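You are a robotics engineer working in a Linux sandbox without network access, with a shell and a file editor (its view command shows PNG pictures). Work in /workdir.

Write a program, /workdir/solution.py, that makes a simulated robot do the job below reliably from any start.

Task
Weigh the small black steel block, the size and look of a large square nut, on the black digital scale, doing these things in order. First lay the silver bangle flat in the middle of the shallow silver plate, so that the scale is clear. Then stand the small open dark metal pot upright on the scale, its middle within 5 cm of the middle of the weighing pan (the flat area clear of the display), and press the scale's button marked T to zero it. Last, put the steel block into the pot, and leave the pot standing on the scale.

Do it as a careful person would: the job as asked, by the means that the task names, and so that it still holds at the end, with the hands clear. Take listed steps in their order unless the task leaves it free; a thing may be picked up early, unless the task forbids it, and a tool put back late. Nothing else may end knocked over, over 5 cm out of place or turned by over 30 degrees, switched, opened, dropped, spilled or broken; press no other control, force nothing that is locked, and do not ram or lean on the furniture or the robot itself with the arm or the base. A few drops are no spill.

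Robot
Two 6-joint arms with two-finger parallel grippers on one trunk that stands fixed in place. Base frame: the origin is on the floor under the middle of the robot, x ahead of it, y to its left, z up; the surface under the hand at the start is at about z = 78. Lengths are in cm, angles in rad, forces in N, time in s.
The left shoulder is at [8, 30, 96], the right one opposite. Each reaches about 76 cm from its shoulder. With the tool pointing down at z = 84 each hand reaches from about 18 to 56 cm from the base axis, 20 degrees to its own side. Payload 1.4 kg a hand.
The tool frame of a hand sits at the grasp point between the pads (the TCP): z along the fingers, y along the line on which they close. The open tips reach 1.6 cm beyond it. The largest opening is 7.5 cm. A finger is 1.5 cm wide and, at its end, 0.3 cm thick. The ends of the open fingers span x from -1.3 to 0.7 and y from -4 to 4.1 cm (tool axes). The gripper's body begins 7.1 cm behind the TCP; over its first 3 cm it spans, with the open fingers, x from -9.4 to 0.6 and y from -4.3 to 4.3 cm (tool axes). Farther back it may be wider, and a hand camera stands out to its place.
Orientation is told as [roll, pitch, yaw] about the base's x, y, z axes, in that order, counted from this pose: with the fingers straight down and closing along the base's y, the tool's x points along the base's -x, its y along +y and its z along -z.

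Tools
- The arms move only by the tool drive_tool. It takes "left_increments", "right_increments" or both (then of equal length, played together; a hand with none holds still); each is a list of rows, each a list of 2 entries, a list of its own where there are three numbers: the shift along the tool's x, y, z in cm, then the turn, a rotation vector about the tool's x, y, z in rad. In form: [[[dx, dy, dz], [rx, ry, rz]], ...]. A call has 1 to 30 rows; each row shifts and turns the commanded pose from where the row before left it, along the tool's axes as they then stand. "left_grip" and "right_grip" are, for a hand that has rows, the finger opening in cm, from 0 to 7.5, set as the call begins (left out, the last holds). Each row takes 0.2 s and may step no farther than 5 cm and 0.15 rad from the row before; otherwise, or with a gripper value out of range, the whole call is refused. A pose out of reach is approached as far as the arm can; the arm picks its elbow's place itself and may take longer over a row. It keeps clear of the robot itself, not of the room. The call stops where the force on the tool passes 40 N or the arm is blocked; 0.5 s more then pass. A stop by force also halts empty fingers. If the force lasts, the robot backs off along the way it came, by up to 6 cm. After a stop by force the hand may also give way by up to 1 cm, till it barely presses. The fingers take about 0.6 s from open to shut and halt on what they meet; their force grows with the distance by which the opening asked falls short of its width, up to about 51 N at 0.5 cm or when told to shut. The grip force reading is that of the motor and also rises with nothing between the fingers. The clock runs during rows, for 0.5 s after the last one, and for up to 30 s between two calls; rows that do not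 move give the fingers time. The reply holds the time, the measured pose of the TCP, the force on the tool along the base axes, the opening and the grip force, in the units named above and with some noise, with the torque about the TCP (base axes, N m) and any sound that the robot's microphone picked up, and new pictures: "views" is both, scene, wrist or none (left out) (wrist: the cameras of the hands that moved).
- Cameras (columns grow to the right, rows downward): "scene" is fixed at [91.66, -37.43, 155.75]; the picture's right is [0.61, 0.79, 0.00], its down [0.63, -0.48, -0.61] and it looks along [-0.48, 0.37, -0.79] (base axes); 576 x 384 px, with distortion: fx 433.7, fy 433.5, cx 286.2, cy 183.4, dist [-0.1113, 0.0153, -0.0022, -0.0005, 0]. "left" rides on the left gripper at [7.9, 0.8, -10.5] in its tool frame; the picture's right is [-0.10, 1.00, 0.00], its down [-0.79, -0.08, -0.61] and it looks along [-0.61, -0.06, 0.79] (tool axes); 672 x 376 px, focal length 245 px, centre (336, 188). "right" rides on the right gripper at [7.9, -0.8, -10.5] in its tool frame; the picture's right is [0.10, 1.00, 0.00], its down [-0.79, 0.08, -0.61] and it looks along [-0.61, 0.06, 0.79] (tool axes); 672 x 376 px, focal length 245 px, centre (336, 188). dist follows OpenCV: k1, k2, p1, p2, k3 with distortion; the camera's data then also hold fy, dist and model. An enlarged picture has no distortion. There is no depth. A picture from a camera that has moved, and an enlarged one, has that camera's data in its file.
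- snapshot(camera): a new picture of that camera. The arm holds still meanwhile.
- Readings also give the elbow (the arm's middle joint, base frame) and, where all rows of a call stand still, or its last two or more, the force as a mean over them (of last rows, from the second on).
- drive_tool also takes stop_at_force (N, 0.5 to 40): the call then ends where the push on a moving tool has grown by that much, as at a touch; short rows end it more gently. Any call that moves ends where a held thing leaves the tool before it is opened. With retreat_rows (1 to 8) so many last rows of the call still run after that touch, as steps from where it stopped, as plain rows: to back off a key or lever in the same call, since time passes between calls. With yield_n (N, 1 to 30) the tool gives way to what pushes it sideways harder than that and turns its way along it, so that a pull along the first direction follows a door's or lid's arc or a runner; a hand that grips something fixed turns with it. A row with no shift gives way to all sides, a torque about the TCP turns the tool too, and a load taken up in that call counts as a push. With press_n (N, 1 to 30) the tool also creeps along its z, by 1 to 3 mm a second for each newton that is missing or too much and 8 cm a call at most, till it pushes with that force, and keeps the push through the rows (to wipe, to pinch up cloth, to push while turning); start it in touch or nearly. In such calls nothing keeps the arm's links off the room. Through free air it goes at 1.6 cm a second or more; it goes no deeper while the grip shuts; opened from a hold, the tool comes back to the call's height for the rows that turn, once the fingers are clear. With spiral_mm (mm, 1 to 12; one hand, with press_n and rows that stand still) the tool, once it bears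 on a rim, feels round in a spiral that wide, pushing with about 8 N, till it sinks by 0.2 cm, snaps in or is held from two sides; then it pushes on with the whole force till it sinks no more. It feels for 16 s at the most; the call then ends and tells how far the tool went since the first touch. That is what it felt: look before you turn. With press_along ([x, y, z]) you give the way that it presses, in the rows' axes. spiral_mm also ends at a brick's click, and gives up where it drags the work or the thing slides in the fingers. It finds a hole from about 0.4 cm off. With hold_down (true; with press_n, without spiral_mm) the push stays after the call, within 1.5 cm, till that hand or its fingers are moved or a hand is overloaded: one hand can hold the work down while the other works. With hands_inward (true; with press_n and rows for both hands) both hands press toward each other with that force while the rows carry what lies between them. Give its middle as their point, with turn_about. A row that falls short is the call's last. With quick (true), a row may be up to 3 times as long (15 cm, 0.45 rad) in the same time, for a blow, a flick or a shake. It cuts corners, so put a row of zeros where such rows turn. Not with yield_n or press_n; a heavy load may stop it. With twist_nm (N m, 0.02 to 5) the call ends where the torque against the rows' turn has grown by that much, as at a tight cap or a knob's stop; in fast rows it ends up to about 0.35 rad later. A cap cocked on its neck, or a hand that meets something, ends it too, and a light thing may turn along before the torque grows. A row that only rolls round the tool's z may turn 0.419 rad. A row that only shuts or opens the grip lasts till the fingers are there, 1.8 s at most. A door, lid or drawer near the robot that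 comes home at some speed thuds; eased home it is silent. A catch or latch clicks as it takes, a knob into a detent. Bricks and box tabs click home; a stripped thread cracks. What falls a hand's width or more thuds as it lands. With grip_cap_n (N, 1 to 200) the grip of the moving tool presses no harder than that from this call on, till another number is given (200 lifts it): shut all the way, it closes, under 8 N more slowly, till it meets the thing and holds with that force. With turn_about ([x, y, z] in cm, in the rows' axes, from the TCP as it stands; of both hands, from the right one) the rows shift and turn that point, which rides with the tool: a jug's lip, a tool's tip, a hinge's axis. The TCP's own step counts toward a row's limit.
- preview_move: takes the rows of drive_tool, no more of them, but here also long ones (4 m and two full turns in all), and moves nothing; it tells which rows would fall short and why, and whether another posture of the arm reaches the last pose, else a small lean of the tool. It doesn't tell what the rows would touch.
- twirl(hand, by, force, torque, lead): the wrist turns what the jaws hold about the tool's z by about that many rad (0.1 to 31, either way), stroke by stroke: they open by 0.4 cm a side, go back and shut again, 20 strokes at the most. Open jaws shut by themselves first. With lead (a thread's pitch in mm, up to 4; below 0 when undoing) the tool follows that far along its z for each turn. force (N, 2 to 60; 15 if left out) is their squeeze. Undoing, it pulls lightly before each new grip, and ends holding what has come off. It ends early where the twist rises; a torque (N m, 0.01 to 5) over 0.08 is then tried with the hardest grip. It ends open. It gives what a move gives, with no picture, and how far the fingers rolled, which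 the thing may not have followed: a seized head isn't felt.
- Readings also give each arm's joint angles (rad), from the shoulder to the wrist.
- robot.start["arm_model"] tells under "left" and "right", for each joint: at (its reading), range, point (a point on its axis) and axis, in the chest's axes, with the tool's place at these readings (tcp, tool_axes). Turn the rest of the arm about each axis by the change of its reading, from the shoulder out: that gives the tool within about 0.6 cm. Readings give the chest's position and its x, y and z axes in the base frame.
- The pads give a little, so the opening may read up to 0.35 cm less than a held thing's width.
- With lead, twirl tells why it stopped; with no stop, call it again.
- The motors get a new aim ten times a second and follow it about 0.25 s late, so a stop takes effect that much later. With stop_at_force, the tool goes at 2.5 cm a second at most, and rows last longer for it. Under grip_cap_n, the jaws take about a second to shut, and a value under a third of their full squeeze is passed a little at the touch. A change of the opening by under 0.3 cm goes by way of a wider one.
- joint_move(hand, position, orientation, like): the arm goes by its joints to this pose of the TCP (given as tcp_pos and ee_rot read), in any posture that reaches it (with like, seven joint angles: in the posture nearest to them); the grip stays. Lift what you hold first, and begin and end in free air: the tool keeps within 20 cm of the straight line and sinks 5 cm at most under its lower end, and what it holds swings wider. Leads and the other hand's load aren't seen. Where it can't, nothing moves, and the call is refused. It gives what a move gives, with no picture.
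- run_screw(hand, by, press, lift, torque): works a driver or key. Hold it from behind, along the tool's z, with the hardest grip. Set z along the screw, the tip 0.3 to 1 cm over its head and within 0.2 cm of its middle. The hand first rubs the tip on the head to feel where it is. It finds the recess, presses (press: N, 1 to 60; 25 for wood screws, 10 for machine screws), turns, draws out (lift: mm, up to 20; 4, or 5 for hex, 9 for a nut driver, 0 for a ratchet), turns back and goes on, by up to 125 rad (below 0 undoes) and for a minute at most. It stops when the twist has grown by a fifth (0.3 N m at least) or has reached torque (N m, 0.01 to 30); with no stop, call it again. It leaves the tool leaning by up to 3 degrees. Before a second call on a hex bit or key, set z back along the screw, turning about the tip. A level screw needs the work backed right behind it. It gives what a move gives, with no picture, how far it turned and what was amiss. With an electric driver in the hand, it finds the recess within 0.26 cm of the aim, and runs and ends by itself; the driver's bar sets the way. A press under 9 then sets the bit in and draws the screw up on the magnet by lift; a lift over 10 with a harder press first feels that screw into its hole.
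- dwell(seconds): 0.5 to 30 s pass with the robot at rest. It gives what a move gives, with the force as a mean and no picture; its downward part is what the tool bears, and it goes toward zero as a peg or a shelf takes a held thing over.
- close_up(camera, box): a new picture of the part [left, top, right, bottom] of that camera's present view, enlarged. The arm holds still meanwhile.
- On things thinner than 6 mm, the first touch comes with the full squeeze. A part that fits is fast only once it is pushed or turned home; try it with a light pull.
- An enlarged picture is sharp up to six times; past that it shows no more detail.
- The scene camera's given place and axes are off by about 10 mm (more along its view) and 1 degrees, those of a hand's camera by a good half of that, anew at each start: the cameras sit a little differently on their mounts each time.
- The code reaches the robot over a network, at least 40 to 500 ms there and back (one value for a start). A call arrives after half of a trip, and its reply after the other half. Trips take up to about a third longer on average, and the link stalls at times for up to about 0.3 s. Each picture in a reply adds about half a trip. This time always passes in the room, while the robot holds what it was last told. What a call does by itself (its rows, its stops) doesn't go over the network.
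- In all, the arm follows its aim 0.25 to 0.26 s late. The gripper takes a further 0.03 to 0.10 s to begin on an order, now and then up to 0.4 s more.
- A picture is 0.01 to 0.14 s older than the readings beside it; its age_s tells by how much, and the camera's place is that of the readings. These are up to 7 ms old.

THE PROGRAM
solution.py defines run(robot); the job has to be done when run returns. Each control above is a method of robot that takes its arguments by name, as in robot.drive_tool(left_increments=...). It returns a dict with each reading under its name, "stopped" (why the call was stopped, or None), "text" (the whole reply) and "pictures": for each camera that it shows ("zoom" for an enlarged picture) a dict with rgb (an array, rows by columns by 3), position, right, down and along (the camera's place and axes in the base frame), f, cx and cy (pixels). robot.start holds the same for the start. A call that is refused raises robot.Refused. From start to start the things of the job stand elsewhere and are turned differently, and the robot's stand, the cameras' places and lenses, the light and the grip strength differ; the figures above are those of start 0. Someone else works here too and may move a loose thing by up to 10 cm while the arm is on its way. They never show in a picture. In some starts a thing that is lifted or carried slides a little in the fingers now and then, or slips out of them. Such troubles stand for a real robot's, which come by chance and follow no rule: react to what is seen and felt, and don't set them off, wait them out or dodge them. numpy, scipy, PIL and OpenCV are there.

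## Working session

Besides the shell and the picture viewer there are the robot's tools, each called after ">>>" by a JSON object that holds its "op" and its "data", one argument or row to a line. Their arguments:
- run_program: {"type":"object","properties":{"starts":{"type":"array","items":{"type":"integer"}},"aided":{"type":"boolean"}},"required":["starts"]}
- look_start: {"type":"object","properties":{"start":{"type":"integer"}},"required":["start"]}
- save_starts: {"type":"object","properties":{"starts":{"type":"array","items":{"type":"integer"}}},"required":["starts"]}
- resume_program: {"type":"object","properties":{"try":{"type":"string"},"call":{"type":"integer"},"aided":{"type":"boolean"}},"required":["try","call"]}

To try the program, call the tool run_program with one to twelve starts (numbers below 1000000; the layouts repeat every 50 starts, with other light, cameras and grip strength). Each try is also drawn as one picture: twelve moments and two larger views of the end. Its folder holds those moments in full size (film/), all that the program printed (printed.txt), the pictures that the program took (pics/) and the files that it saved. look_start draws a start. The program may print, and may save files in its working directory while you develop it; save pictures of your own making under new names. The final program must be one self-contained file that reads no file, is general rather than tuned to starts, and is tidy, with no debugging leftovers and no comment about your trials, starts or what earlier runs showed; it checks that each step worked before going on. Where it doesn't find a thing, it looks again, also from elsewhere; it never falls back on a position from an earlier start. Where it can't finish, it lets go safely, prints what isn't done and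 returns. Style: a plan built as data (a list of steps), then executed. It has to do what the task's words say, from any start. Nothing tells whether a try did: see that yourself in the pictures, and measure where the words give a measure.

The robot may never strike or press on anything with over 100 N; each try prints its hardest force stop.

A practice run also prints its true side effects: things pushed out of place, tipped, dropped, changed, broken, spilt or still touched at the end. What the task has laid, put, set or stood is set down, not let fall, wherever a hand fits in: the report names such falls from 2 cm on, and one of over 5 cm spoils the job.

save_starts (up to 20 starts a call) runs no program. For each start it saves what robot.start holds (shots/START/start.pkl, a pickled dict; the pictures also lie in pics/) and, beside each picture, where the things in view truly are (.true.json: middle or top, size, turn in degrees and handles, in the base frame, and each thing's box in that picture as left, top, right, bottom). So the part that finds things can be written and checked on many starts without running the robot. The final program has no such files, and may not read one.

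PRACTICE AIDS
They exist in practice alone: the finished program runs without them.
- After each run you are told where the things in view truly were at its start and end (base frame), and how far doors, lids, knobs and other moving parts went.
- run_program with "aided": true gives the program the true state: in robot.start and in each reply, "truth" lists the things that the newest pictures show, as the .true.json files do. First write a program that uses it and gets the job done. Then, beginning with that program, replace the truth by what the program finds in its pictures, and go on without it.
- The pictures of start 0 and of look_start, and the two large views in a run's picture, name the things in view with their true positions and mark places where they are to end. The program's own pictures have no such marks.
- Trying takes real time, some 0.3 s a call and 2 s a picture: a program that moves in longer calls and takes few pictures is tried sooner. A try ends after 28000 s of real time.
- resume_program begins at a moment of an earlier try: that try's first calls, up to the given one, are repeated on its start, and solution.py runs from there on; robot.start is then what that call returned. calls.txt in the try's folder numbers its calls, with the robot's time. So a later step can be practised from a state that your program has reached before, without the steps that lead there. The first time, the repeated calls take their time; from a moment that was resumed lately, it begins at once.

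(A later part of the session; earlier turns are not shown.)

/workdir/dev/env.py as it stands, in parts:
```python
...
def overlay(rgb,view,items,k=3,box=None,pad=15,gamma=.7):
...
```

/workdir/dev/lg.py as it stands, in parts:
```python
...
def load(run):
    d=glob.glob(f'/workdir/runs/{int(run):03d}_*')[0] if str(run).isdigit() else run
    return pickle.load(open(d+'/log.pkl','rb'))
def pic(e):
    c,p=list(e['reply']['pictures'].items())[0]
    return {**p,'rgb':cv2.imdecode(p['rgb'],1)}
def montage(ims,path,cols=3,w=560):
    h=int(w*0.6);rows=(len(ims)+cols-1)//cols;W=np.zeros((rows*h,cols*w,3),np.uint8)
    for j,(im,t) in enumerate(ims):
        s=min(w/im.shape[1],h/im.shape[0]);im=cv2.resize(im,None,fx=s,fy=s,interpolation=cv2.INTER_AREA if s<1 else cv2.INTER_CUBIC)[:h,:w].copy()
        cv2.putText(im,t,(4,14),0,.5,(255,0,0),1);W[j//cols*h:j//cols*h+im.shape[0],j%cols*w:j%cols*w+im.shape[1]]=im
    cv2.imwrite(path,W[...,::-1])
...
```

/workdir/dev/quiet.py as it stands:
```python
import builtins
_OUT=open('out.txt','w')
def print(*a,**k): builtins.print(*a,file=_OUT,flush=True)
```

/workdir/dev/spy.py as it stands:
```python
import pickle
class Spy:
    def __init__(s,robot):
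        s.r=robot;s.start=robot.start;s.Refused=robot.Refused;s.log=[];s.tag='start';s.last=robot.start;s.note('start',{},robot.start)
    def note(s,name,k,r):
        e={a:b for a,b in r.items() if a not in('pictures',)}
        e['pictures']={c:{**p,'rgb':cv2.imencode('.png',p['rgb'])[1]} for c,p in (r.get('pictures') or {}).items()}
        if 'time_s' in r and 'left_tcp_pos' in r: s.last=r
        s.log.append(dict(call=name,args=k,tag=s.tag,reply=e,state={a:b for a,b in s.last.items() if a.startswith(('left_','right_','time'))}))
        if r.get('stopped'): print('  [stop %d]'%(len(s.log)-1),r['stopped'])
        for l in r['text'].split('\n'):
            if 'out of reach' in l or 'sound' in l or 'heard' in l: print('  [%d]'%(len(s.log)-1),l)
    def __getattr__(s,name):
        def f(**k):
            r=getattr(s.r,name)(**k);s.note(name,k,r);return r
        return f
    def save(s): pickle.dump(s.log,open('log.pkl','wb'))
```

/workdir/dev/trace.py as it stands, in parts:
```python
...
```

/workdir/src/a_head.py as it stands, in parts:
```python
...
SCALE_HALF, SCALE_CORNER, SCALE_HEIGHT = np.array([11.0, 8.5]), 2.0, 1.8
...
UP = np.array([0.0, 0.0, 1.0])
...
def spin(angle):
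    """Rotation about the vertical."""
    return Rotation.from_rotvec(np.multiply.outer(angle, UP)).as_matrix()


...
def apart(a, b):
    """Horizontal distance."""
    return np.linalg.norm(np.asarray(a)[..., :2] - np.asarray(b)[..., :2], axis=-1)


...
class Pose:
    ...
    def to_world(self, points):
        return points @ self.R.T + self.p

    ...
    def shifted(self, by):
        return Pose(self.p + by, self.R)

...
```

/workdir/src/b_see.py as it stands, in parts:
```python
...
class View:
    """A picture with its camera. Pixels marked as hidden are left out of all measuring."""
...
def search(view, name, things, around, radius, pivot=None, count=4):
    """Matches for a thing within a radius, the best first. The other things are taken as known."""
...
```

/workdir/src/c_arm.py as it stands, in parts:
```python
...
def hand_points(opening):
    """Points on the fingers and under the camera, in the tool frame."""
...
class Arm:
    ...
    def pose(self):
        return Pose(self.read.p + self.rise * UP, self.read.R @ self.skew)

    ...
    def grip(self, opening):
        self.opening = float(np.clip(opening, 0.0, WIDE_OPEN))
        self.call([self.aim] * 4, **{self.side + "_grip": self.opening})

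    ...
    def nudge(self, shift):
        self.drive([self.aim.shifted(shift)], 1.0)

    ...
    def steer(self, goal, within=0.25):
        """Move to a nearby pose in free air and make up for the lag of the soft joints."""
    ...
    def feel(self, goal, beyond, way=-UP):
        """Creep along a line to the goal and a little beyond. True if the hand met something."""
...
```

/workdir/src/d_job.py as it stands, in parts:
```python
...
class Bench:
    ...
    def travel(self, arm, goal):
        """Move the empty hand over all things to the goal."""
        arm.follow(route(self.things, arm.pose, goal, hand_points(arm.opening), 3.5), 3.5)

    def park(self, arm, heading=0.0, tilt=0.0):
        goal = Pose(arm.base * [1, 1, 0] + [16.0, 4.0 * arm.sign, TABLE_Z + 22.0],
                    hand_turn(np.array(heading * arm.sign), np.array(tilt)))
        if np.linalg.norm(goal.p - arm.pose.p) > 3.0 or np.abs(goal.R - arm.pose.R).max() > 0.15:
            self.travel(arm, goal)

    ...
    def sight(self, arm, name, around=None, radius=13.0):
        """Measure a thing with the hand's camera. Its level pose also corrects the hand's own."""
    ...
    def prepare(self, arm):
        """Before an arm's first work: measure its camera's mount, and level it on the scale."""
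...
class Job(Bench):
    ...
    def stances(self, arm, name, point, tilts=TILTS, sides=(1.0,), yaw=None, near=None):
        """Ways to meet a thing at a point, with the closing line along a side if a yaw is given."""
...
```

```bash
                break
            attempts[step] += 1
            print(f"Step: {step.words}")
            step.action(job, step)
        except (Setback, robot.Refused) as setback:
            print(f"Setback: {setback}")
            attempts["setbacks"] += 1
            if attempts["setbacks"] > 3 * ATTEMPTS:
                break
    print("Not done: " + "; ".join(each.words for each in PLAN if each not in done))
E
python3 - <<'E'
s=open('/workdir/src/c_arm.py').read()
s=s.replace('''    def strain(self, p, R):''','''    def crossing(self, point):
        """Cost of reaching across in front of the trunk."""
        return (max(-self.sign * self.bearing(point) - 0.5, 0.0) / 0.45) ** 2

    def strain(self, p, R):''')
s=s.replace('''def hand_points(opening):''','''GRIPPER_BODY = np.column_stack(grid([-9.4, 1.5], [-6.5, 6.5], [-5.6, -9.0]))


def hand_points(opening):''')
s=s.replace("        self.load = None             # name of the thing in the fingers","        self.load = None             # the thing in the fingers")
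open('/workdir/src/c_arm.py','w').write(s)
E
cat > dev/trace.py <<'E'


# ---- dev tracing (not part of the final program)
import traceback, time as _time
np.set_printoptions(precision=2, suppress=True, linewidth=200)
_NAMES={'scale':'scale','bangle':'silver bangle','plate':'silver offering plate','pot':'punch pot','block':'steel die block'}
_HALF={'scale':.9,'bangle':.42,'plate':.8,'pot':2.75,'block':.8}
_T={};_S={}
def _truth(r):
    T={t['name']:t for t in r.get('truth') or []}
    for n,m in _NAMES.items():
        if m in T:
            t=T[m];P=np.array(t['centre'])-_HALF[n]*UP
            a=_S.get('job') and [a for a in _S['job'].arms if a.load and a.load.name==n]
            if n in _T and not a and (np.linalg.norm(P-_T[n])>.3 or t['tilt']>4) and (_T.get(n+'t')!=t['tilt'] or np.linalg.norm(P-_T[n])>.3): print('   true',n,_T[n],'->',P,'tilt',t['tilt'])
            _T[n]=P;_T[n+'t']=t['tilt']
_note=Spy.note
def _n(s,name,k,r): _note(s,name,k,r);_truth(r)
Spy.note=_n
_search=search
def search(view,name,things,around,radius,pivot=None,count=4):
    t=_time.process_time();M=_search(view,name,things,around,radius,pivot,count);spy=_S['spy']
    i=max(k for k,e in enumerate(spy.log) if e['reply']['pictures'])
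    spy.log[i].setdefault('seen',[]).append(dict(name=name,eye=(view.eye.p,view.eye.R),hidden=cv2.imencode('.png',view.hidden)[1],things={k:(v.p,v.R) for k,v in things.items()},around=around,radius=radius,pivot=pivot,best=M and (M[0].apparent.p,M[0].apparent.R,M[0].merit),true=dict(_T)))
    if not M: print('  [%d] %s nothing'%(i,name));return M
    m=M[0];o=max([q.merit for q in M if apart(q.pose.p,m.pose.p)>.8]+[0])
    print('  [%d] %-6s %-6s m%.2f v%.2f n%.2f'%(i,list(spy.log[i]['reply']['pictures'])[0],name,m.merit,m.visible,o),'err' if name in _T else 'at',(m.pose.p-_T.get(name,0)),('lift %.2f slant %s'%(m.lift,np.degrees(m.slant[:2]).round(1))) if pivot is not None else '','MISS' if m.merit<SHAPES[name].enough else '')
    return M
_feel=Arm.feel
def _f(a,goal,beyond,way=-UP):
    r=_feel(a,goal,beyond,way);print('  [%d] feel'%(len(_S['spy'].log)-1),r,a.pose.p-goal.p,'rise %.2f'%a.rise);return r
Arm.feel=_f
_grip=Arm.grip
def _g(a,o):
    _grip(a,o)
    if o==0 and a.width>.1: print('  [%d] grip'%(len(_S['spy'].log)-1),a.side,a.width,'tilt %.0f'%np.degrees(np.pi-a.pose.tilt),'r %.0f'%apart(a.pose.p,a.base))
Arm.grip=_g
_mm=Bench.measure_mount
def _m(b,a):
    n=len(_S['spy'].log);_mm(b,a);print('  mount',a.side,a.camera.p,'calls',len(_S['spy'].log)-n)
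Bench.measure_mount=_m
_sz=shows_zero
def shows_zero(v,s):
    r=_sz(v,s);print('  zero?',r);return r
_init=Job.__init__
def _i(j,r): _init(j,r);_S['job']=j
Job.__init__=_i
_run=run
def run(robot):
    spy=_S['spy']=Spy(robot)
    try: _run(spy)
    except Exception: print(traceback.format_exc())
    finally: print('calls',len(spy.log),'time',spy.last.get('time_s'));spy.save()
E
cat > dev/build.sh <<'E'
#!/bin/bash
# build.sh dev|final
cd /workdir
python3 - "$1" <<'P'
import sys,glob
parts=[open(f).read().strip('\n') for f in sorted(glob.glob('src/*.py'))]
s='\n\n\n'.join(parts)+'\n'
if sys.argv[1]!='final':
    s+='\n'+''.join(open('dev/'+f).read() for f in ['quiet.py','spy.py']+([sys.argv[1]+'.py'] if sys.argv[1]!='dev' else [])+['trace.py'])
open('solution.py','w').write(s)
compile(s,'solution.py','exec')
P
E
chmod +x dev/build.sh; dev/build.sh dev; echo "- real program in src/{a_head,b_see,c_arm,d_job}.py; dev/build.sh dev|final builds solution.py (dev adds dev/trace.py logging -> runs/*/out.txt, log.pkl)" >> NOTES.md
cat > dev/t.py <<'E'
from env import *
src=open('src/b_see.py').read()
exec(src[src.index('def shows_zero'):].replace("    if abs(text[0]","    print('%.2f %.2f ink %.2f'%(text[0],text[-1],ink.max()),end=' ')\n    if abs(text[0]"))
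for r in ['004_start0']+['005_start%d'%k for k in (1,2,3,5,9,11)]:
    L=load('runs/'+r);T={}
    for i,e in enumerate(L):
        if 'truth' in e['reply']: truth(e['reply']['truth'],T)
        if e['tag'] in('pot_donez','block_donez','button_left','button_high') and e['reply']['pictures']:
            v=View(pic(e));m=best_match(v,'scale',{},T['scale'].p,5,T['scale'].p)
            print(r[4:],e['tag'],end=' ');print(m and shows_zero(v,m.apparent),end=' | ')
    print()
E
python3 dev/t.py
```

```text
start0 pot_donez None | start0 button_high -2.46 2.50 ink 0.80 False | start0 button_left -2.46 2.50 ink 0.82 False | start0 block_donez None | 
start1 pot_donez -2.46 2.58 ink 0.70 False | start1 button_high -2.38 2.58 ink 0.85 False | start1 button_left -1.42 1.54 ink 0.85 True | start1 block_donez -2.06 2.18 ink 0.72 False | 
start2 pot_donez -2.38 2.50 ink 0.83 False | start2 button_high None | start2 button_left None | start2 block_donez -1.98 2.18 ink 0.82 False | 
start3 pot_donez -2.46 2.50 ink 0.89 False | start3 button_high -2.46 2.50 ink 0.75 False | start3 button_left -1.42 1.46 ink 0.78 True | start3 block_donez -2.06 2.10 ink 0.91 False | 
start5 pot_donez None | start5 button_high -2.46 2.50 ink 0.83 False | start5 button_left -2.38 2.50 ink 0.85 False | start5 block_donez None | 
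start9 pot_donez -2.38 2.50 ink 0.73 False | start9 button_high -2.38 2.58 ink 0.62 False | start9 button_left -1.34 1.54 ink 0.68 True | start9 block_donez -1.98 2.10 ink 0.73 False | 
start11 pot_donez -2.38 2.50 ink 0.82 False | start11 button_high -2.38 2.58 ink 0.81 False | start11 button_left -2.38 2.50 ink 0.81 False | start11 block_donez -2.38 2.50 ink 0.82 False | 
```

>>> {"op": "run_program", "data": {
  "starts": [0,3,9],
  "aided": true
}}

```text
start 0: the program ran to its end; ended at 715 s after 495 calls; force stops 0; side effects: none; picture: runs/006_start0/film.png
truly, at the start (base frame, cm): silver bangle middle [48.8, -6.6, 80.1], turned -90.0 degrees; silver plate top [64.3, 19.6, 78.5], turned -101.0 degrees; punch pot middle [59.2, -29.6, 80.7], turned -70.0 degrees; scale pan top [48.8, -6.6, 79.8], turned -90.0 degrees; scale tare button middle [38.4, -12.1, 79.9], slid to -0.0 (shut 0.0, open 0.2); steel die block middle [41.1, 20.7, 78.8], turned 106.0 degrees; scale middle [47.0, -6.6, 78.9], turned -90.0 degrees; middle left upper drawer middle [42.7, -12.5, 63.7], slid to 0.0 (shut 0.0, open 34.0); silver offering plate middle [64.3, 19.6, 78.8], turned -101.0 degrees; far left upper drawer middle [42.7, 44.5, 63.7], slid to 0.0 (shut 0.0, open 34.0)
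truly, at the end (base frame, cm): silver bangle middle [64.2, 19.8, 78.8], turned -76.0 degrees; silver plate top [64.3, 19.6, 78.5], turned -101.0 degrees; punch pot middle [48.7, -5.9, 82.5], turned -46.0 degrees; scale pan top [48.8, -6.6, 79.8], turned -90.0 degrees; scale tare button middle [38.4, -12.1, 79.9], slid to -0.0 (shut 0.0, open 0.2); steel die block middle [49.7, -7.0, 81.0], turned 130.0 degrees; scale middle [47.0, -6.6, 78.9], turned -90.0 degrees; far left upper drawer middle [42.7, 44.5, 63.7], slid to 0.0 (shut 0.0, open 34.0)
truly, parts that move: scale tare button slides from 0 (shut) to 2 (open) mm: -0 at the start, -0 to 2 on the way, -0 at the end; middle left upper drawer slides from 0 (shut) to 340 (open) mm: 0 at the start, 0 to 0 on the way, 0 at the end; far left upper drawer slides from 0 (shut) to 340 (open) mm: 0 at the start, 0 to 0 on the way, 0 at the end; middle left lower drawer slides from 0 (shut) to 340 (open) mm: 0 at the start, 0 to 0 on the way, 0 at the end

start 3: the program ran to its end; ended at 240 s after 148 calls; force stops 0; side effects: none; picture: runs/006_start3/film.png
truly, at the start (base frame, cm): silver bangle middle [48.8, -20.1, 80.1], turned -90.0 degrees; silver plate top [66.6, 3.2, 78.5], turned -54.0 degrees; punch pot middle [45.4, -42.3, 80.7], turned 129.0 degrees; scale pan top [48.8, -20.1, 79.8], turned -90.0 degrees; scale tare button middle [38.4, -25.6, 79.9], slid to -0.0 (shut 0.0, open 0.2); steel die block middle [27.7, -10.1, 78.8], turned -158.0 degrees; scale middle [47.0, -20.1, 78.9], turned -90.0 degrees; middle left upper drawer middle [42.7, -17.5, 63.7], slid to 0.0 (shut 0.0, open 34.0)
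truly, at the end (base frame, cm): silver bangle middle [48.8, -20.1, 80.1], turned -90.0 degrees; silver plate top [66.6, 3.2, 78.5], turned -54.0 degrees; punch pot middle [45.4, -42.3, 80.7], turned 129.0 degrees; scale pan top [48.8, -20.1, 79.8], turned -90.0 degrees; scale tare button middle [38.4, -25.6, 79.9], slid to -0.0 (shut 0.0, open 0.2); steel die block middle [27.7, -10.1, 78.8], turned -158.0 degrees; scale middle [47.0, -20.1, 78.9], turned -90.0 degrees
truly, parts that move: scale tare button slides from 0 (shut) to 2 (open) mm: -0 at the start, -0 to -0 on the way, -0 at the end; middle left upper drawer slides from 0 (shut) to 340 (open) mm: 0 at the start, 0 to 0 on the way, 0 at the end; far left upper drawer slides from 0 (shut) to 340 (open) mm: 0 at the start, 0 to 0 on the way, 0 at the end; middle left lower drawer slides from 0 (shut) to 340 (open) mm: 0 at the start, 0 to 0 on the way, 0 at the end

start 9: the program ran to its end; ended at 517 s after 267 calls; force stops 0; side effects: none; picture: runs/006_start9/film.png
truly, at the start (base frame, cm): silver bangle middle [55.2, -10.0, 80.1], turned -90.0 degrees; silver plate top [54.6, 21.9, 78.5], turned -173.0 degrees; punch pot middle [53.7, -28.1, 80.7], turned 87.0 degrees; scale pan top [55.2, -10.0, 79.8], turned -90.0 degrees; scale tare button middle [44.8, -15.5, 79.9], slid to -0.0 (shut 0.0, open 0.2); steel die block middle [44.2, 9.4, 78.8], turned 85.0 degrees; silver offering plate middle [54.6, 21.9, 78.8], turned -173.0 degrees; scale middle [53.4, -10.0, 78.9], turned -90.0 degrees
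truly, at the end (base frame, cm): silver bangle middle [53.4, 21.1, 78.8], turned -57.0 degrees; silver plate top [54.6, 22.0, 78.5], turned -173.0 degrees; punch pot middle [53.7, -28.1, 80.7], turned 87.0 degrees; scale pan top [55.2, -10.0, 79.8], turned -90.0 degrees; scale tare button middle [44.8, -15.5, 79.9], slid to -0.0 (shut 0.0, open 0.2); steel die block middle [44.2, 9.4, 78.8], turned 85.0 degrees; silver offering plate middle [54.6, 22.0, 78.8], turned -173.0 degrees; scale middle [53.4, -10.0, 78.9], turned -90.0 degrees
truly, parts that move: scale tare button slides from 0 (shut) to 2 (open) mm: -0 at the start, -0 to -0 on the way, -0 at the end; far left upper drawer slides from 0 (shut) to 340 (open) mm: 0 at the start, 0 to 0 on the way, 0 at the end; middle left upper drawer slides from 0 (shut) to 340 (open) mm: 0 at the start, 0 to 0 on the way, 0 at the end; middle left lower drawer slides from 0 (shut) to 340 (open) mm: 0 at the start, 0 to 0 on the way, 0 at the end; far left lower drawer slides from 0 (shut) to 340 (open) mm: 0 at the start, 0 to 0 on the way, 0 at the end
```

```bash
cd /workdir; head -70 runs/006_start0/out.txt | cut -c1-140; echo ...; grep -c . runs/006_start0/out.txt; grep "Setback\|Step" runs/006_start0/out.txt
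```

```text
  [3] scene  scale  m0.96 v1.00 n0.58 err [-2.5  -1.21  0.  ]  
  [4] zoom   scale  m0.91 v1.00 n0.53 err [-2.53 -1.21  0.  ]  
  [5] zoom   scale  m0.53 v1.00 n0.00 err [-4.97 -3.73  0.  ]  MISS
  [6] scene  plate  m0.95 v1.00 n0.50 err [-2.28 -1.14  0.  ]  
  [7] zoom   plate  m0.68 v1.00 n0.28 err [-2.36 -1.08  0.  ]  
  [8] zoom   plate  m0.43 v1.00 n0.41 err [-17.31 -28.93   0.  ]  MISS
  [9] zoom   plate  m0.44 v1.00 n0.39 err [-19.64 -28.14   0.  ]  MISS
  [10] scene  pot    m0.77 v1.00 n0.55 err [-1.71 -1.29  0.05]  
  [11] zoom   pot    m0.59 v1.00 n0.33 err [-1.63 -1.34  0.05]  MISS
  [12] zoom   pot    m0.33 v1.00 n0.31 err [-38.68  15.34   0.05]  MISS
  [13] zoom   pot    m0.31 v1.00 n0.28 err [-18.39  14.     1.85]  MISS
  mount left [  8.25   0.87 -11.13] calls 3
  [18] left   scale  m0.90 v0.93 n0.38 err [ 0.41 -0.02  0.  ] lift -0.43 slant [2.1 0.7] 
  [21] left   pot    m0.52 v0.61 n0.35 err [-22.79  24.68   1.85] lift -0.02 slant [0.1 0.1] MISS
  [22] scene  pot    m0.76 v1.00 n0.57 err [ 1.23 -0.1   0.05]  
  [23] zoom   pot    m0.58 v1.00 n0.35 err [ 1.3  -0.15  0.05]  MISS
  [24] zoom   pot    m0.22 v1.00 n0.19 err [-43.85  60.41   0.05]  MISS
  [25] zoom   pot    m0.26 v1.00 n0.26 err [-42.96  57.33   0.05]  MISS
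  [29] left   pot    m0.32 v1.00 n0.27 err [-13.32  30.34   1.85] lift -0.14 slant [ 0.4 -0. ] MISS
  [30] scene  pot    m0.77 v1.00 n0.53 err [ 1.23 -0.1   0.05]  
  [31] zoom   pot    m0.59 v1.00 n0.35 err [ 1.31 -0.14  0.05]  MISS
  [32] zoom   pot    m0.25 v1.00 n0.21 err [-22.16  78.79   0.05]  MISS
  [33] zoom   pot    m0.34 v1.00 n0.28 err [-35.72  16.53   0.05]  MISS
  mount right [  8.51  -0.56 -11.2 ] calls 3
  [39] right  scale  m0.95 v0.73 n0.55 err [ 0.15 -0.27  0.  ] lift -0.38 slant [-0.   2.9] 
  [42] right  pot    m0.67 v1.00 n0.48 err [-13.22  21.6    1.85] lift -0.34 slant [-0.1  0.1] 
  [44] scene  bangle m0.92 v0.60 n0.64 err [0.59 0.06 0.12]  
  [45] zoom   bangle m0.84 v0.65 n0.26 err [ 0.68 -0.05  0.12]  
  [46] zoom   bangle m0.57 v1.00 n0.49 err [  9.22 -22.66  -1.68]  
  [47] zoom   bangle m0.39 v1.00 n0.28 err [ 12.21 -23.66  -1.68]  MISS
  [48] scene  block  m0.98 v1.00 n0.69 err [0.2 0.  0. ]  
  [49] zoom   block  m0.47 v1.00 n0.30 err [0.26 0.02 0.  ]  MISS
  [50] zoom   block  m0.49 v0.80 n0.34 err [  8.54 -26.01   1.8 ]  MISS
  [51] zoom   block  m0.44 v1.00 n0.39 err [ -1.63 -35.23   1.8 ]  MISS
  [54] left   block  m0.90 v1.00 n0.61 err [0.37 0.1  0.  ] lift -0.02 slant [-0.  0.] 
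Step: lay the bangle flat in the middle of the plate
  [59] left   bangle m0.77 v0.53 n0.35 err [ 0.06 -0.08  0.12] lift -0.01 slant [0. 0.] 
  [61] left   bangle m0.64 v0.53 n0.48 err [ 0.22 -0.19  0.12] lift -0.01 slant [0. 0.] 
  [75] feel True [ 0.2  -0.25  0.75] rise 0.47
Setback: the fingers did not close well on the bangle
  [79] zoom   scale  m0.88 v0.85 n0.52 err [ 0.41 -0.02  0.  ]  
  [80] zoom   plate  m0.68 v1.00 n0.30 err [0.58 0.1  0.  ]  
  [81] zoom   pot    m0.21 v1.00 n0.19 err [-12.4   19.02   1.85]  MISS
  [82] scene  pot    m0.77 v1.00 n0.55 err [ 1.23 -0.1   0.05]  
  [83] zoom   pot    m0.60 v1.00 n0.34 err [ 1.31 -0.14  0.05]  MISS
  [84] zoom   pot    m0.33 v1.00 n0.30 err [-35.72  16.53   0.05]  MISS
  [85] zoom   pot    m0.33 v1.00 n0.32 err [-15.45  15.18   1.85]  MISS
  [88] right  pot    m0.54 v1.00 n0.38 err [-12.88  21.22   1.85] lift -0.42 slant [0.  0.1] MISS
  [89] zoom   pot    m0.22 v1.00 n0.20 err [-15.92  21.81   1.85]  MISS
  [90] scene  pot    m0.77 v1.00 n0.53 err [ 1.27 -0.13  0.05]  
  [91] zoom   pot    m0.60 v1.00 n0.34 err [ 1.31 -0.14  0.05]  
  [92] zoom   pot    m0.31 v1.00 n0.27 err [-22.08  24.58   1.85]  MISS
  [93] zoom   pot    m0.42 v1.00 n0.38 err [-0.65 15.01  1.85]  MISS
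  [95] zoom   bangle m0.88 v1.00 n0.24 err [0.72 0.01 0.12]  
  [96] zoom   block  m0.70 v1.00 n0.00 err [ 0.27 -0.04  0.  ]  MISS
  [97] scene  block  m0.98 v1.00 n0.64 err [0.21 0.   0.  ]  
  [98] zoom   block  m0.53 v1.00 n0.28 err [0.25 0.15 0.  ]  MISS
  [99] zoom   block  m0.45 v1.00 n0.38 err [ -1.57 -35.23   1.8 ]  MISS
  [100] zoom   block  m0.30 v1.00 n0.27 err [ 37.34 -40.4    0.  ]  MISS
  [103] left   block  m0.94 v1.00 n0.33 err [0.04 0.17 0.  ] lift 0.01 slant [-0.  0.] 
Step: lay the bangle flat in the middle of the plate
  [108] left   bangle m0.72 v1.00 n0.53 err [0.76 0.04 0.12] lift -0.06 slant [0. 0.] 
  [111] left   bangle m0.75 v0.97 n0.61 err [1.01 0.01 0.12] lift -0.03 slant [ 0. -0.] 
  [127] feel True [0.01 0.02 1.21] rise 0.55
Setback: the fingers landed on the bangle
  [129] zoom   scale  m0.91 v1.00 n0.52 err [ 0.41 -0.02  0.  ]  
  [130] zoom   plate  m0.68 v1.00 n0.30 err [0.58 0.1  0.  ]  
  [131] zoom   pot    m0.61 v1.00 n0.34 err [ 1.31 -0.14  0.05]  
  [132] zoom   bangle m0.87 v1.00 n0.23 err [0.73 0.01 0.12]  
  [133] zoom   block  m0.51 v1.00 n0.30 err [0.26 0.15 0.  ]  MISS
...
194
Step: lay the bangle flat in the middle of the plate
Setback: the fingers did not close well on the bangle
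Step: lay the bangle flat in the middle of the plate
Setback: the fingers landed on the bangle
Step: lay the bangle flat in the middle of the plate
Step: stand the pot on the middle of the weighing pan
Step: press T to zero the scale
Step: put the steel block into the pot
Setback: the fingers caught on the pot's rim
Step: put the steel block into the pot
Setback: the block does not keep its place
Step: put the steel block into the pot
Setback: the block does not keep its place
Step: put the steel block into the pot
```

```bash
cd /workdir && head -32 runs/006_start3/out.txt | cut -c1-160; echo; grep -v "zoom\|scene" runs/006_start9/out.txt | head -40 | cut -c1-140
```

```text
  [3] scene  scale  m0.94 v1.00 n0.52 err [ 0.38 -0.72  0.  ]  
  [4] zoom   scale  m0.92 v1.00 n0.00 err [ 0.32 -0.75  0.  ]  
  [5] zoom   scale  m0.47 v1.00 n0.00 err [-2.14  1.73  0.  ]  MISS
  [6] scene  plate  m0.95 v1.00 n0.47 at [67.03  2.91 78.  ]  
  [7] zoom   plate  m0.72 v1.00 n0.29 at [67.02  2.84 78.  ]  
  [8] zoom   plate  m0.45 v1.00 n0.42 at [ 51.67 -21.68  78.  ]  MISS
  [9] scene  pot    m0.87 v1.00 n0.48 err [ 0.57 -0.92  0.05]  
  [10] zoom   pot    m0.66 v1.00 n0.11 err [ 0.51 -0.88  0.05]  
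  [11] zoom   pot    m0.33 v1.00 n0.29 err [-22.83  51.34   0.05]  MISS
  [12] zoom   pot    m0.30 v1.00 n0.22 err [12.34 19.52  1.85]  MISS
  [13] scene  bangle m0.99 v1.00 n0.43 err [ 0.39 -0.74  0.12]  
  [14] zoom   bangle m0.79 v1.00 n0.27 err [ 0.42 -0.73  0.12]  
  [15] zoom   bangle m0.27 v0.35 n0.18 err [ -1.73 -22.98  -1.68]  MISS
  [16] zoom   bangle m0.22 v1.00 n0.19 err [-7.1  -4.77  0.12]  MISS
  [17] scene  block  m0.98 v1.00 n0.68 err [ 0.28 -0.79  0.  ]  
  [18] zoom   block  m0.77 v1.00 n0.35 err [ 0.31 -0.76  0.  ]  
  [19] zoom   block  m0.38 v1.00 n0.33 err [-10.33   8.32   0.  ]  MISS
  [20] zoom   block  m0.39 v1.00 n0.37 err [ 48.61 -24.07   0.  ]  MISS
Step: lay the bangle flat in the middle of the plate
  mount left [ 7.41  0.87 -9.27] calls 3
  [26] left   scale  m0.94 v0.96 n0.60 err [ 0.18 -0.6   0.  ] lift 0.05 slant [0.8 0.2] 
  [29] left   bangle m0.62 v1.00 n0.58 err [ 0.7  -1.07  0.12] lift 0.04 slant [-0. -0.] 
  [32] left   bangle m0.62 v1.00 n0.53 err [ 9.63 -8.74 -1.68] lift 0.01 slant [-0. -0.] 
  [33] left hand out of reach, approached as far as the arm can: row 4 (row 4: the arm is stretched; short by 0.8 cm and 0.0 rad)
Setback: left arm: out of reach
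  [35] zoom   scale  m0.92 v1.00 n0.00 err [ 0.18 -0.6   0.  ]  
  [36] zoom   plate  m0.72 v1.00 n0.22 err [ 0.28 -0.21  0.  ]  
  [37] zoom   pot    m0.65 v1.00 n0.10 err [ 0.38 -0.73  0.05]  
  [38] zoom   bangle m0.16 v1.00 n0.11 err [ 8.19 -6.01  0.12]  MISS
  [39] scene  bangle m0.99 v1.00 n0.44 err [ 0.24 -0.59  0.12]  
  [40] zoom   bangle m0.78 v1.00 n0.26 err [ 0.28 -0.58  0.12]  
  [41] zoom   bangle m0.26 v0.35 n0.16 err [ -1.87 -22.83  -1.68]  MISS

  mount left [ 8.35  0.53 -8.88] calls 3
  [10] left   scale  m0.45 v0.33 n0.17 err [-20.22  40.48   0.  ] lift 0.19 slant [ 0.7 -0.2] MISS
  [16] left   scale  m0.33 v0.99 n0.28 err [-1.65 11.09  0.  ] lift 0.14 slant [-0.2 -2.8] MISS
  mount right [  7.81  -0.64 -11.26] calls 3
  [25] right  scale  m0.94 v0.89 n0.56 err [-0.09  0.42  0.  ] lift -0.47 slant [ 1.2 -0.7] 
  [36] left   scale  m0.92 v0.98 n0.57 err [ 0.05 -0.85  0.  ] lift 0.04 slant [-1.  -0.9] 
  [39] left   bangle m0.46 v0.81 n0.36 err [-19.9   36.    -1.68] lift 0.00 slant [ 0. -0.] MISS
  [46] left   bangle m0.27 v1.00 n0.23 err [-10.16  11.29  -1.68] lift 0.00 slant [-0. -0.] MISS
  [53] right  scale  m0.93 v0.74 n0.54 err [0.07 0.55 0.  ] lift 0.16 slant [-0.6  0. ] 
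  [56] right  bangle m0.86 v0.83 n0.32 err [0.06 0.55 0.12] lift -0.01 slant [0. 0.] 
  [64] left   block  m0.86 v1.00 n0.55 err [-0.73 -0.57  0.  ] lift -0.04 slant [0. 0.] 
Step: lay the bangle flat in the middle of the plate
  [69] left   bangle m0.79 v1.00 n0.43 err [ 0.27 -0.84  0.12] lift -0.06 slant [0. 0.] 
  [71] left   bangle m0.65 v1.00 n0.60 err [ 0.44 -0.84  0.12] lift 0.07 slant [-0. -0.] 
  [83] feel True [ 0.23 -0.21  0.53] rise -0.01
   true bangle [ 55.2  -10.    79.68] -> [ 56.   -10.5   79.78] tilt 0
  [84] grip left 0.55 tilt 40 r 63
  [95] left   plate  m0.48 v0.97 n0.41 err [-0.58  0.28  0.  ] lift -0.03 slant [ 0.1 -0.1] MISS
  [111] feel True [ 0.67 -0.07  0.26] rise -0.01
  [120] right  scale  m0.89 v0.67 n0.57 err [0.04 0.61 0.  ] lift 0.09 slant [-0.2 -0.1] 
Step: lay the bangle flat in the middle of the plate
  [133] left   bangle m0.58 v0.99 n0.53 err [ 0.05 -0.37  0.12] lift -0.01 slant [0. 0.] 
  [135] left   bangle m0.62 v1.00 n0.60 err [-0.67 -0.15  0.12] lift -0.00 slant [-0.  0.] 
  [138] left   bangle m0.55 v0.89 n0.53 err [-0.66  0.33  0.12] lift -0.01 slant [0. 0.] 
  [140] left   bangle m0.65 v1.00 n0.59 err [-0.58 -0.39  0.12] lift -0.02 slant [-0.  0.] 
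  [142] left   bangle m0.58 v1.00 n0.54 err [-0.62 -0.13  0.12] lift -0.02 slant [0. 0.] 
  [145] left   bangle m0.55 v0.90 n0.54 err [-0.65  0.29  0.12] lift -0.01 slant [0. 0.] MISS
  [147] left   bangle m0.69 v1.00 n0.61 err [-0.6  -0.36  0.12] lift 0.01 slant [-0. -0.] 
Setback: the bangle does not keep its place
  [154] right  scale  m0.91 v0.67 n0.60 err [0.05 0.63 0.  ] lift -0.02 slant [-0.  0.] 
Step: lay the bangle flat in the middle of the plate
  [163] left   bangle m0.61 v0.99 n0.60 err [ 0.11 -0.43  0.12] lift 0.00 slant [0. 0.] 
  [165] left   bangle m0.61 v1.00 n0.59 err [-0.62  0.18  0.12] lift -0.01 slant [0. 0.] 
  [167] left   bangle m0.63 v1.00 n0.55 err [-0.6  -0.59  0.12] lift 0.01 slant [ 0. -0.] 
  [169] left   bangle m0.57 v0.99 n0.56 err [-0.64 -0.    0.12] lift -0.00 slant [-0. -0.] 
  [172] left   bangle m0.56 v0.89 n0.48 err [-0.66  0.22  0.12] lift -0.02 slant [0. 0.] 
  [174] left   bangle m0.58 v1.00 n0.56 err [ 0.2  -0.07  0.12] lift 0.02 slant [ 0. -0.] 
Setback: the bangle does not keep its place
  [181] right  scale  m0.89 v0.68 n0.59 err [0.04 0.59 0.  ] lift -0.07 slant [ 0.3 -0. ] 
Step: lay the bangle flat in the middle of the plate
```

```bash
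cd /workdir && cat > dev/seen.py <<'E'
from env import *
# seen.py RUN:idx,idx ...   [re] -> overlay of logged best match (or re-run with the present code)
def rebuild(e,k=0):
    s=e['seen'][k];p=pic(e);v=View(p);v.eye=Pose(*s['eye']);v.hidden=cv2.imdecode(s['hidden'],0)
    return p,v,s,{n:Pose(*q) for n,q in s['things'].items()}
def rundir(r):
    a,b=r.split('_');return 'runs/%03d_start%s'%(int(a),b)
if __name__=='__main__':
    ims=[];re='re' in sys.argv;full='full' in sys.argv
    for a in sys.argv[1:]:
        if ':' not in a: continue
        r,idx=a.split(':');L=load(rundir(r))
        for i in map(int,idx.split(',')):
            if 'seen' not in L[i]: ims.append((pic(L[i])['rgb'],f'{r}:{i}'));continue
            p,v,s,things=rebuild(L[i]);n=s['name']
            if re:
                m=search(v,n,things,s['around'],s['radius'],s['pivot'])[0];P=m.apparent;mer=m.merit;print(r,i,n,'%.2f'%mer,m.pose.p-s['true'].get(n,0),'%.2f'%m.lift)
            else: P=Pose(*s['best'][:2]);mer=s['best'][2]
            dark=n not in('scale','plate') and abs(P.p[2]-79.8)<.9
            ims.append((overlay(p['rgb'],v,[(n,P,dark)],pad=14,box=(0,0,*p['rgb'].shape[1::-1]) if full else None),f'{r}:{i} {mer:.2f}'))
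    c=3 if len(ims)<=9 else 4
    montage(ims,'dev/w.png',c,1500//c)
E
python3 dev/seen.py 6_0:11,49,7,108,111 6_3:29,32,14 6_9:71,95,133,135
```

```text
(no output)
```

View /workdir/dev/w.png

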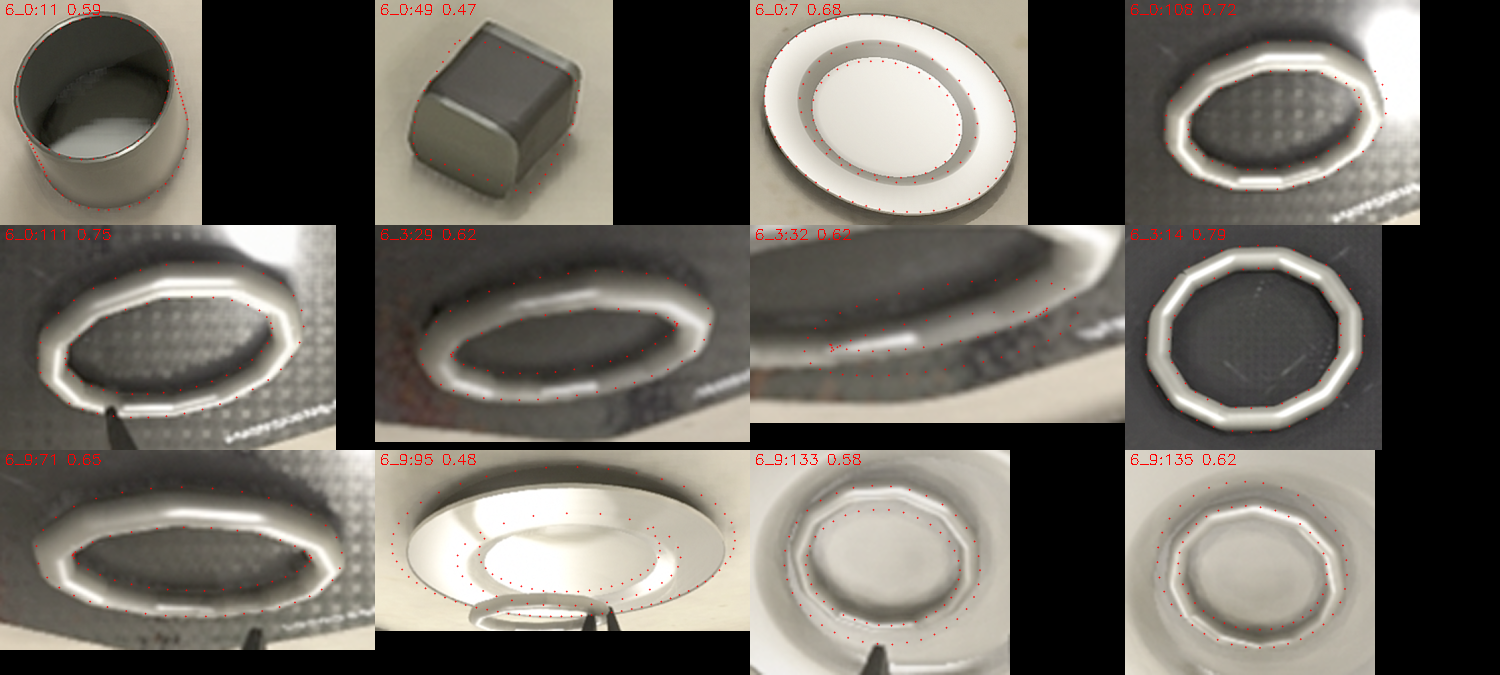

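```bash
cd /workdir && cat > dev/exp1.py <<'E'


def run(robot):
    job=Job(robot);T={t['name']:t for t in robot.start['truth']}
    for n,m in _NAMES.items():
        if m in T: job.things[n]=Pose(np.array(T[m]['centre'])-_HALF[n]*UP,spin(np.radians(T[m]['yaw']+(90 if n=='scale' else 0))))
    job.scene_error=np.ones(3)*1e-6
    for arm in job.arms: job.park(arm)
    for arm in job.arms:
        job.prepare(arm);arm.grip(0.0)
        for tilt in np.radians([0,20,40]):
            pt=job.things['scale'].to_world(np.array([-5.0,4.5*arm.sign,SCALE_HEIGHT]))
            st=job.stances(arm,'button',pt,[tilt])[0]
            if st.cost>6: continue
            try:
                job.travel(arm,st.pose.shifted(5*UP));robot.tag='high';job.sight(arm,'scale')
                arm.steer(st.pose.shifted(2*UP));robot.tag='low';job.sight(arm,'scale')
                robot.tag='feel';arm.feel(st.pose,1.5);robot.tag='touch';job.sight(arm,'scale')
                print('RESULT',arm.side,'tilt %.0f r %.0f'%(np.degrees(tilt),apart(arm.pose.p,arm.base)),'lowest tip over pan %.2f'%(arm.pose.to_world(hand_points(0))[:,2].min()-79.8),'read %.2f'%(arm.read.to_world(hand_points(0))[:,2].min()-79.8))
                arm.nudge(4*UP)
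            except Setback as e: print('Setback',e)
        job.park(arm)
E
dev/build.sh exp1
```

```text
(no output)
```

>>> {"op": "run_program", "data": {
  "starts": [0,2,11,13],
  "aided": true
}}

```text
start 0: the program ran to its end; ended at 185 s after 113 calls; force stops 0; side effects: none; picture: runs/007_start0/film.png
truly, at the start (base frame, cm): silver bangle middle [48.8, -6.6, 80.1], turned -90.0 degrees; silver plate top [64.3, 19.6, 78.5], turned -101.0 degrees; punch pot middle [59.2, -29.6, 80.7], turned -70.0 degrees; scale pan top [48.8, -6.6, 79.8], turned -90.0 degrees; scale tare button middle [38.4, -12.1, 79.9], slid to -0.0 (shut 0.0, open 0.2); steel die block middle [41.1, 20.7, 78.8], turned 106.0 degrees; scale middle [47.0, -6.6, 78.9], turned -90.0 degrees; middle left upper drawer middle [42.7, -12.5, 63.7], slid to 0.0 (shut 0.0, open 34.0); silver offering plate middle [64.3, 19.6, 78.8], turned -101.0 degrees; far left upper drawer middle [42.7, 44.5, 63.7], slid to 0.0 (shut 0.0, open 34.0)
truly, at the end (base frame, cm): silver bangle middle [48.8, -6.6, 80.1], turned -90.0 degrees; silver plate top [64.3, 19.6, 78.5], turned -101.0 degrees; punch pot middle [59.2, -29.6, 80.7], turned -70.0 degrees; scale pan top [48.8, -6.6, 79.8], turned -90.0 degrees; scale tare button middle [38.4, -12.1, 79.9], slid to -0.0 (shut 0.0, open 0.2); steel die block middle [41.1, 20.7, 78.8], turned 106.0 degrees; scale middle [47.0, -6.6, 78.9], turned -90.0 degrees; far left upper drawer middle [42.7, 44.5, 63.7], slid to 0.0 (shut 0.0, open 34.0)
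truly, parts that move: scale tare button slides from 0 (shut) to 2 (open) mm: -0 at the start, -0 to -0 on the way, -0 at the end; middle left upper drawer slides from 0 (shut) to 340 (open) mm: 0 at the start, 0 to 0 on the way, 0 at the end; far left upper drawer slides from 0 (shut) to 340 (open) mm: 0 at the start, 0 to 0 on the way, 0 at the end; middle left lower drawer slides from 0 (shut) to 340 (open) mm: 0 at the start, 0 to 0 on the way, 0 at the end

start 2: the program ran to its end; ended at 186 s after 113 calls; force stops 0; side effects: none; picture: runs/007_start2/film.png
truly, at the start (base frame, cm): silver bangle middle [37.8, -5.0, 80.1], turned -90.0 degrees; silver plate top [45.0, 24.1, 78.5], turned 162.0 degrees; punch pot middle [50.3, -19.2, 80.7], turned -172.0 degrees; scale pan top [37.8, -5.0, 79.8], turned -90.0 degrees; scale tare button middle [27.4, -10.5, 79.9], slid to -0.0 (shut 0.0, open 0.2); steel die block middle [24.2, 11.0, 78.8], turned -86.0 degrees; scale middle [36.0, -5.0, 78.9], turned -90.0 degrees; silver offering plate middle [45.0, 24.1, 78.8], turned 162.0 degrees; middle left upper drawer middle [42.7, -17.5, 63.7], slid to 0.0 (shut 0.0, open 34.0)
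truly, at the end (base frame, cm): silver bangle middle [37.8, -5.0, 80.1], turned -90.0 degrees; silver plate top [45.0, 24.1, 78.5], turned 162.0 degrees; punch pot middle [50.3, -19.2, 80.7], turned -172.0 degrees; scale pan top [37.8, -5.0, 79.8], turned -90.0 degrees; scale tare button middle [27.4, -10.5, 79.9], slid to -0.0 (shut 0.0, open 0.2); steel die block middle [24.2, 11.0, 78.8], turned -86.0 degrees; silver offering plate middle [45.0, 24.1, 78.8], turned 162.0 degrees; scale middle [36.0, -5.0, 78.9], turned -90.0 degrees; far left upper drawer middle [42.7, 39.5, 63.7], slid to 0.0 (shut 0.0, open 34.0); middle left upper drawer middle [42.7, -17.5, 63.7], slid to 0.0 (shut 0.0, open 34.0)
truly, parts that move: scale tare button slides from 0 (shut) to 2 (open) mm: -0 at the start, -0 to -0 on the way, -0 at the end; middle left upper drawer slides from 0 (shut) to 340 (open) mm: 0 at the start, 0 to 0 on the way, 0 at the end; far left upper drawer slides from 0 (shut) to 340 (open) mm: 0 at the start, 0 to 0 on the way, 0 at the end; middle left lower drawer slides from 0 (shut) to 340 (open) mm: 0 at the start, 0 to 0 on the way, 0 at the end

start 11: the program ran to its end; ended at 200 s after 121 calls; force stops 0; side effects: none; picture: runs/007_start11/film.png
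truly, at the start (base frame, cm): silver bangle middle [54.8, 0.0, 80.1], turned -90.0 degrees; silver plate top [61.1, 19.3, 78.5], turned -101.0 degrees; punch pot middle [68.5, -15.6, 80.7], turned 80.0 degrees; scale pan top [54.8, 0.0, 79.8], turned -90.0 degrees; scale tare button middle [44.4, -5.5, 79.9], slid to -0.0 (shut 0.0, open 0.2); steel die block middle [44.5, 27.1, 78.8], turned 138.0 degrees; scale middle [53.0, 0.0, 78.9], turned -90.0 degrees; silver offering plate middle [61.1, 19.3, 78.8], turned -101.0 degrees; middle left upper drawer middle [42.7, -12.5, 63.7], slid to 0.0 (shut 0.0, open 34.0)
truly, at the end (base frame, cm): silver bangle middle [54.8, 0.0, 80.1], turned -90.0 degrees; silver plate top [61.1, 19.3, 78.5], turned -101.0 degrees; punch pot middle [68.5, -15.6, 80.7], turned 80.0 degrees; scale pan top [54.8, 0.0, 79.8], turned -90.0 degrees; scale tare button middle [44.4, -5.5, 79.9], slid to -0.0 (shut 0.0, open 0.2); steel die block middle [44.5, 27.1, 78.8], turned 138.0 degrees; far left upper drawer middle [42.7, 44.5, 63.7], slid to 0.0 (shut 0.0, open 34.0)
truly, parts that move: scale tare button slides from 0 (shut) to 2 (open) mm: -0 at the start, -0 to -0 on the way, -0 at the end; middle left upper drawer slides from 0 (shut) to 340 (open) mm: 0 at the start, 0 to 0 on the way, 0 at the end; far left upper drawer slides from 0 (shut) to 340 (open) mm: 0 at the start, 0 to 0 on the way, 0 at the end; middle left lower drawer slides from 0 (shut) to 340 (open) mm: 0 at the start, 0 to 0 on the way, 0 at the end

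start 13: the program ran to its end; ended at 165 s after 103 calls; force stops 0; side effects: none; picture: runs/007_start13/film.png
truly, at the start (base frame, cm): silver bangle middle [35.1, -5.0, 80.1], turned -90.0 degrees; silver plate top [38.7, 28.6, 78.5], turned 104.0 degrees; punch pot middle [38.7, -28.4, 80.7], turned 94.0 degrees; scale pan top [35.1, -5.0, 79.8], turned -90.0 degrees; scale tare button middle [24.7, -10.5, 79.9], slid to -0.0 (shut 0.0, open 0.2); steel die block middle [26.8, 8.6, 78.8], turned -100.0 degrees; silver offering plate middle [38.7, 28.6, 78.8], turned 104.0 degrees; scale middle [33.3, -5.0, 78.9], turned -90.0 degrees; middle left upper drawer middle [42.7, -17.5, 63.7], slid to 0.0 (shut 0.0, open 34.0); far left upper drawer middle [42.7, 39.5, 63.7], slid to 0.0 (shut 0.0, open 34.0); finished hollow crown middle [69.3, 36.0, 84.1], turned -90.0 degrees
truly, at the end (base frame, cm): silver bangle middle [35.1, -5.0, 80.1], turned -90.0 degrees; silver plate top [38.7, 28.6, 78.5], turned 104.0 degrees; punch pot middle [38.7, -28.4, 80.7], turned 94.0 degrees; scale pan top [35.1, -5.0, 79.8], turned -90.0 degrees; scale tare button middle [24.7, -10.5, 79.9], slid to -0.0 (shut 0.0, open 0.2); steel die block middle [26.8, 8.6, 78.8], turned -100.0 degrees; silver offering plate middle [38.7, 28.6, 78.8], turned 104.0 degrees; scale middle [33.3, -5.0, 78.9], turned -90.0 degrees; far left upper drawer middle [42.7, 39.5, 63.7], slid to 0.0 (shut 0.0, open 34.0); middle left upper drawer middle [42.7, -17.5, 63.7], slid to 0.0 (shut 0.0, open 34.0)
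truly, parts that move: scale tare button slides from 0 (shut) to 2 (open) mm: -0 at the start, -0 to -0 on the way, -0 at the end; middle left upper drawer slides from 0 (shut) to 340 (open) mm: 0 at the start, 0 to 0 on the way, 0 at the end; far left upper drawer slides from 0 (shut) to 340 (open) mm: 0 at the start, 0 to 0 on the way, 0 at the end; middle left lower drawer slides from 0 (shut) to 340 (open) mm: 0 at the start, 0 to 0 on the way, 0 at the end
```

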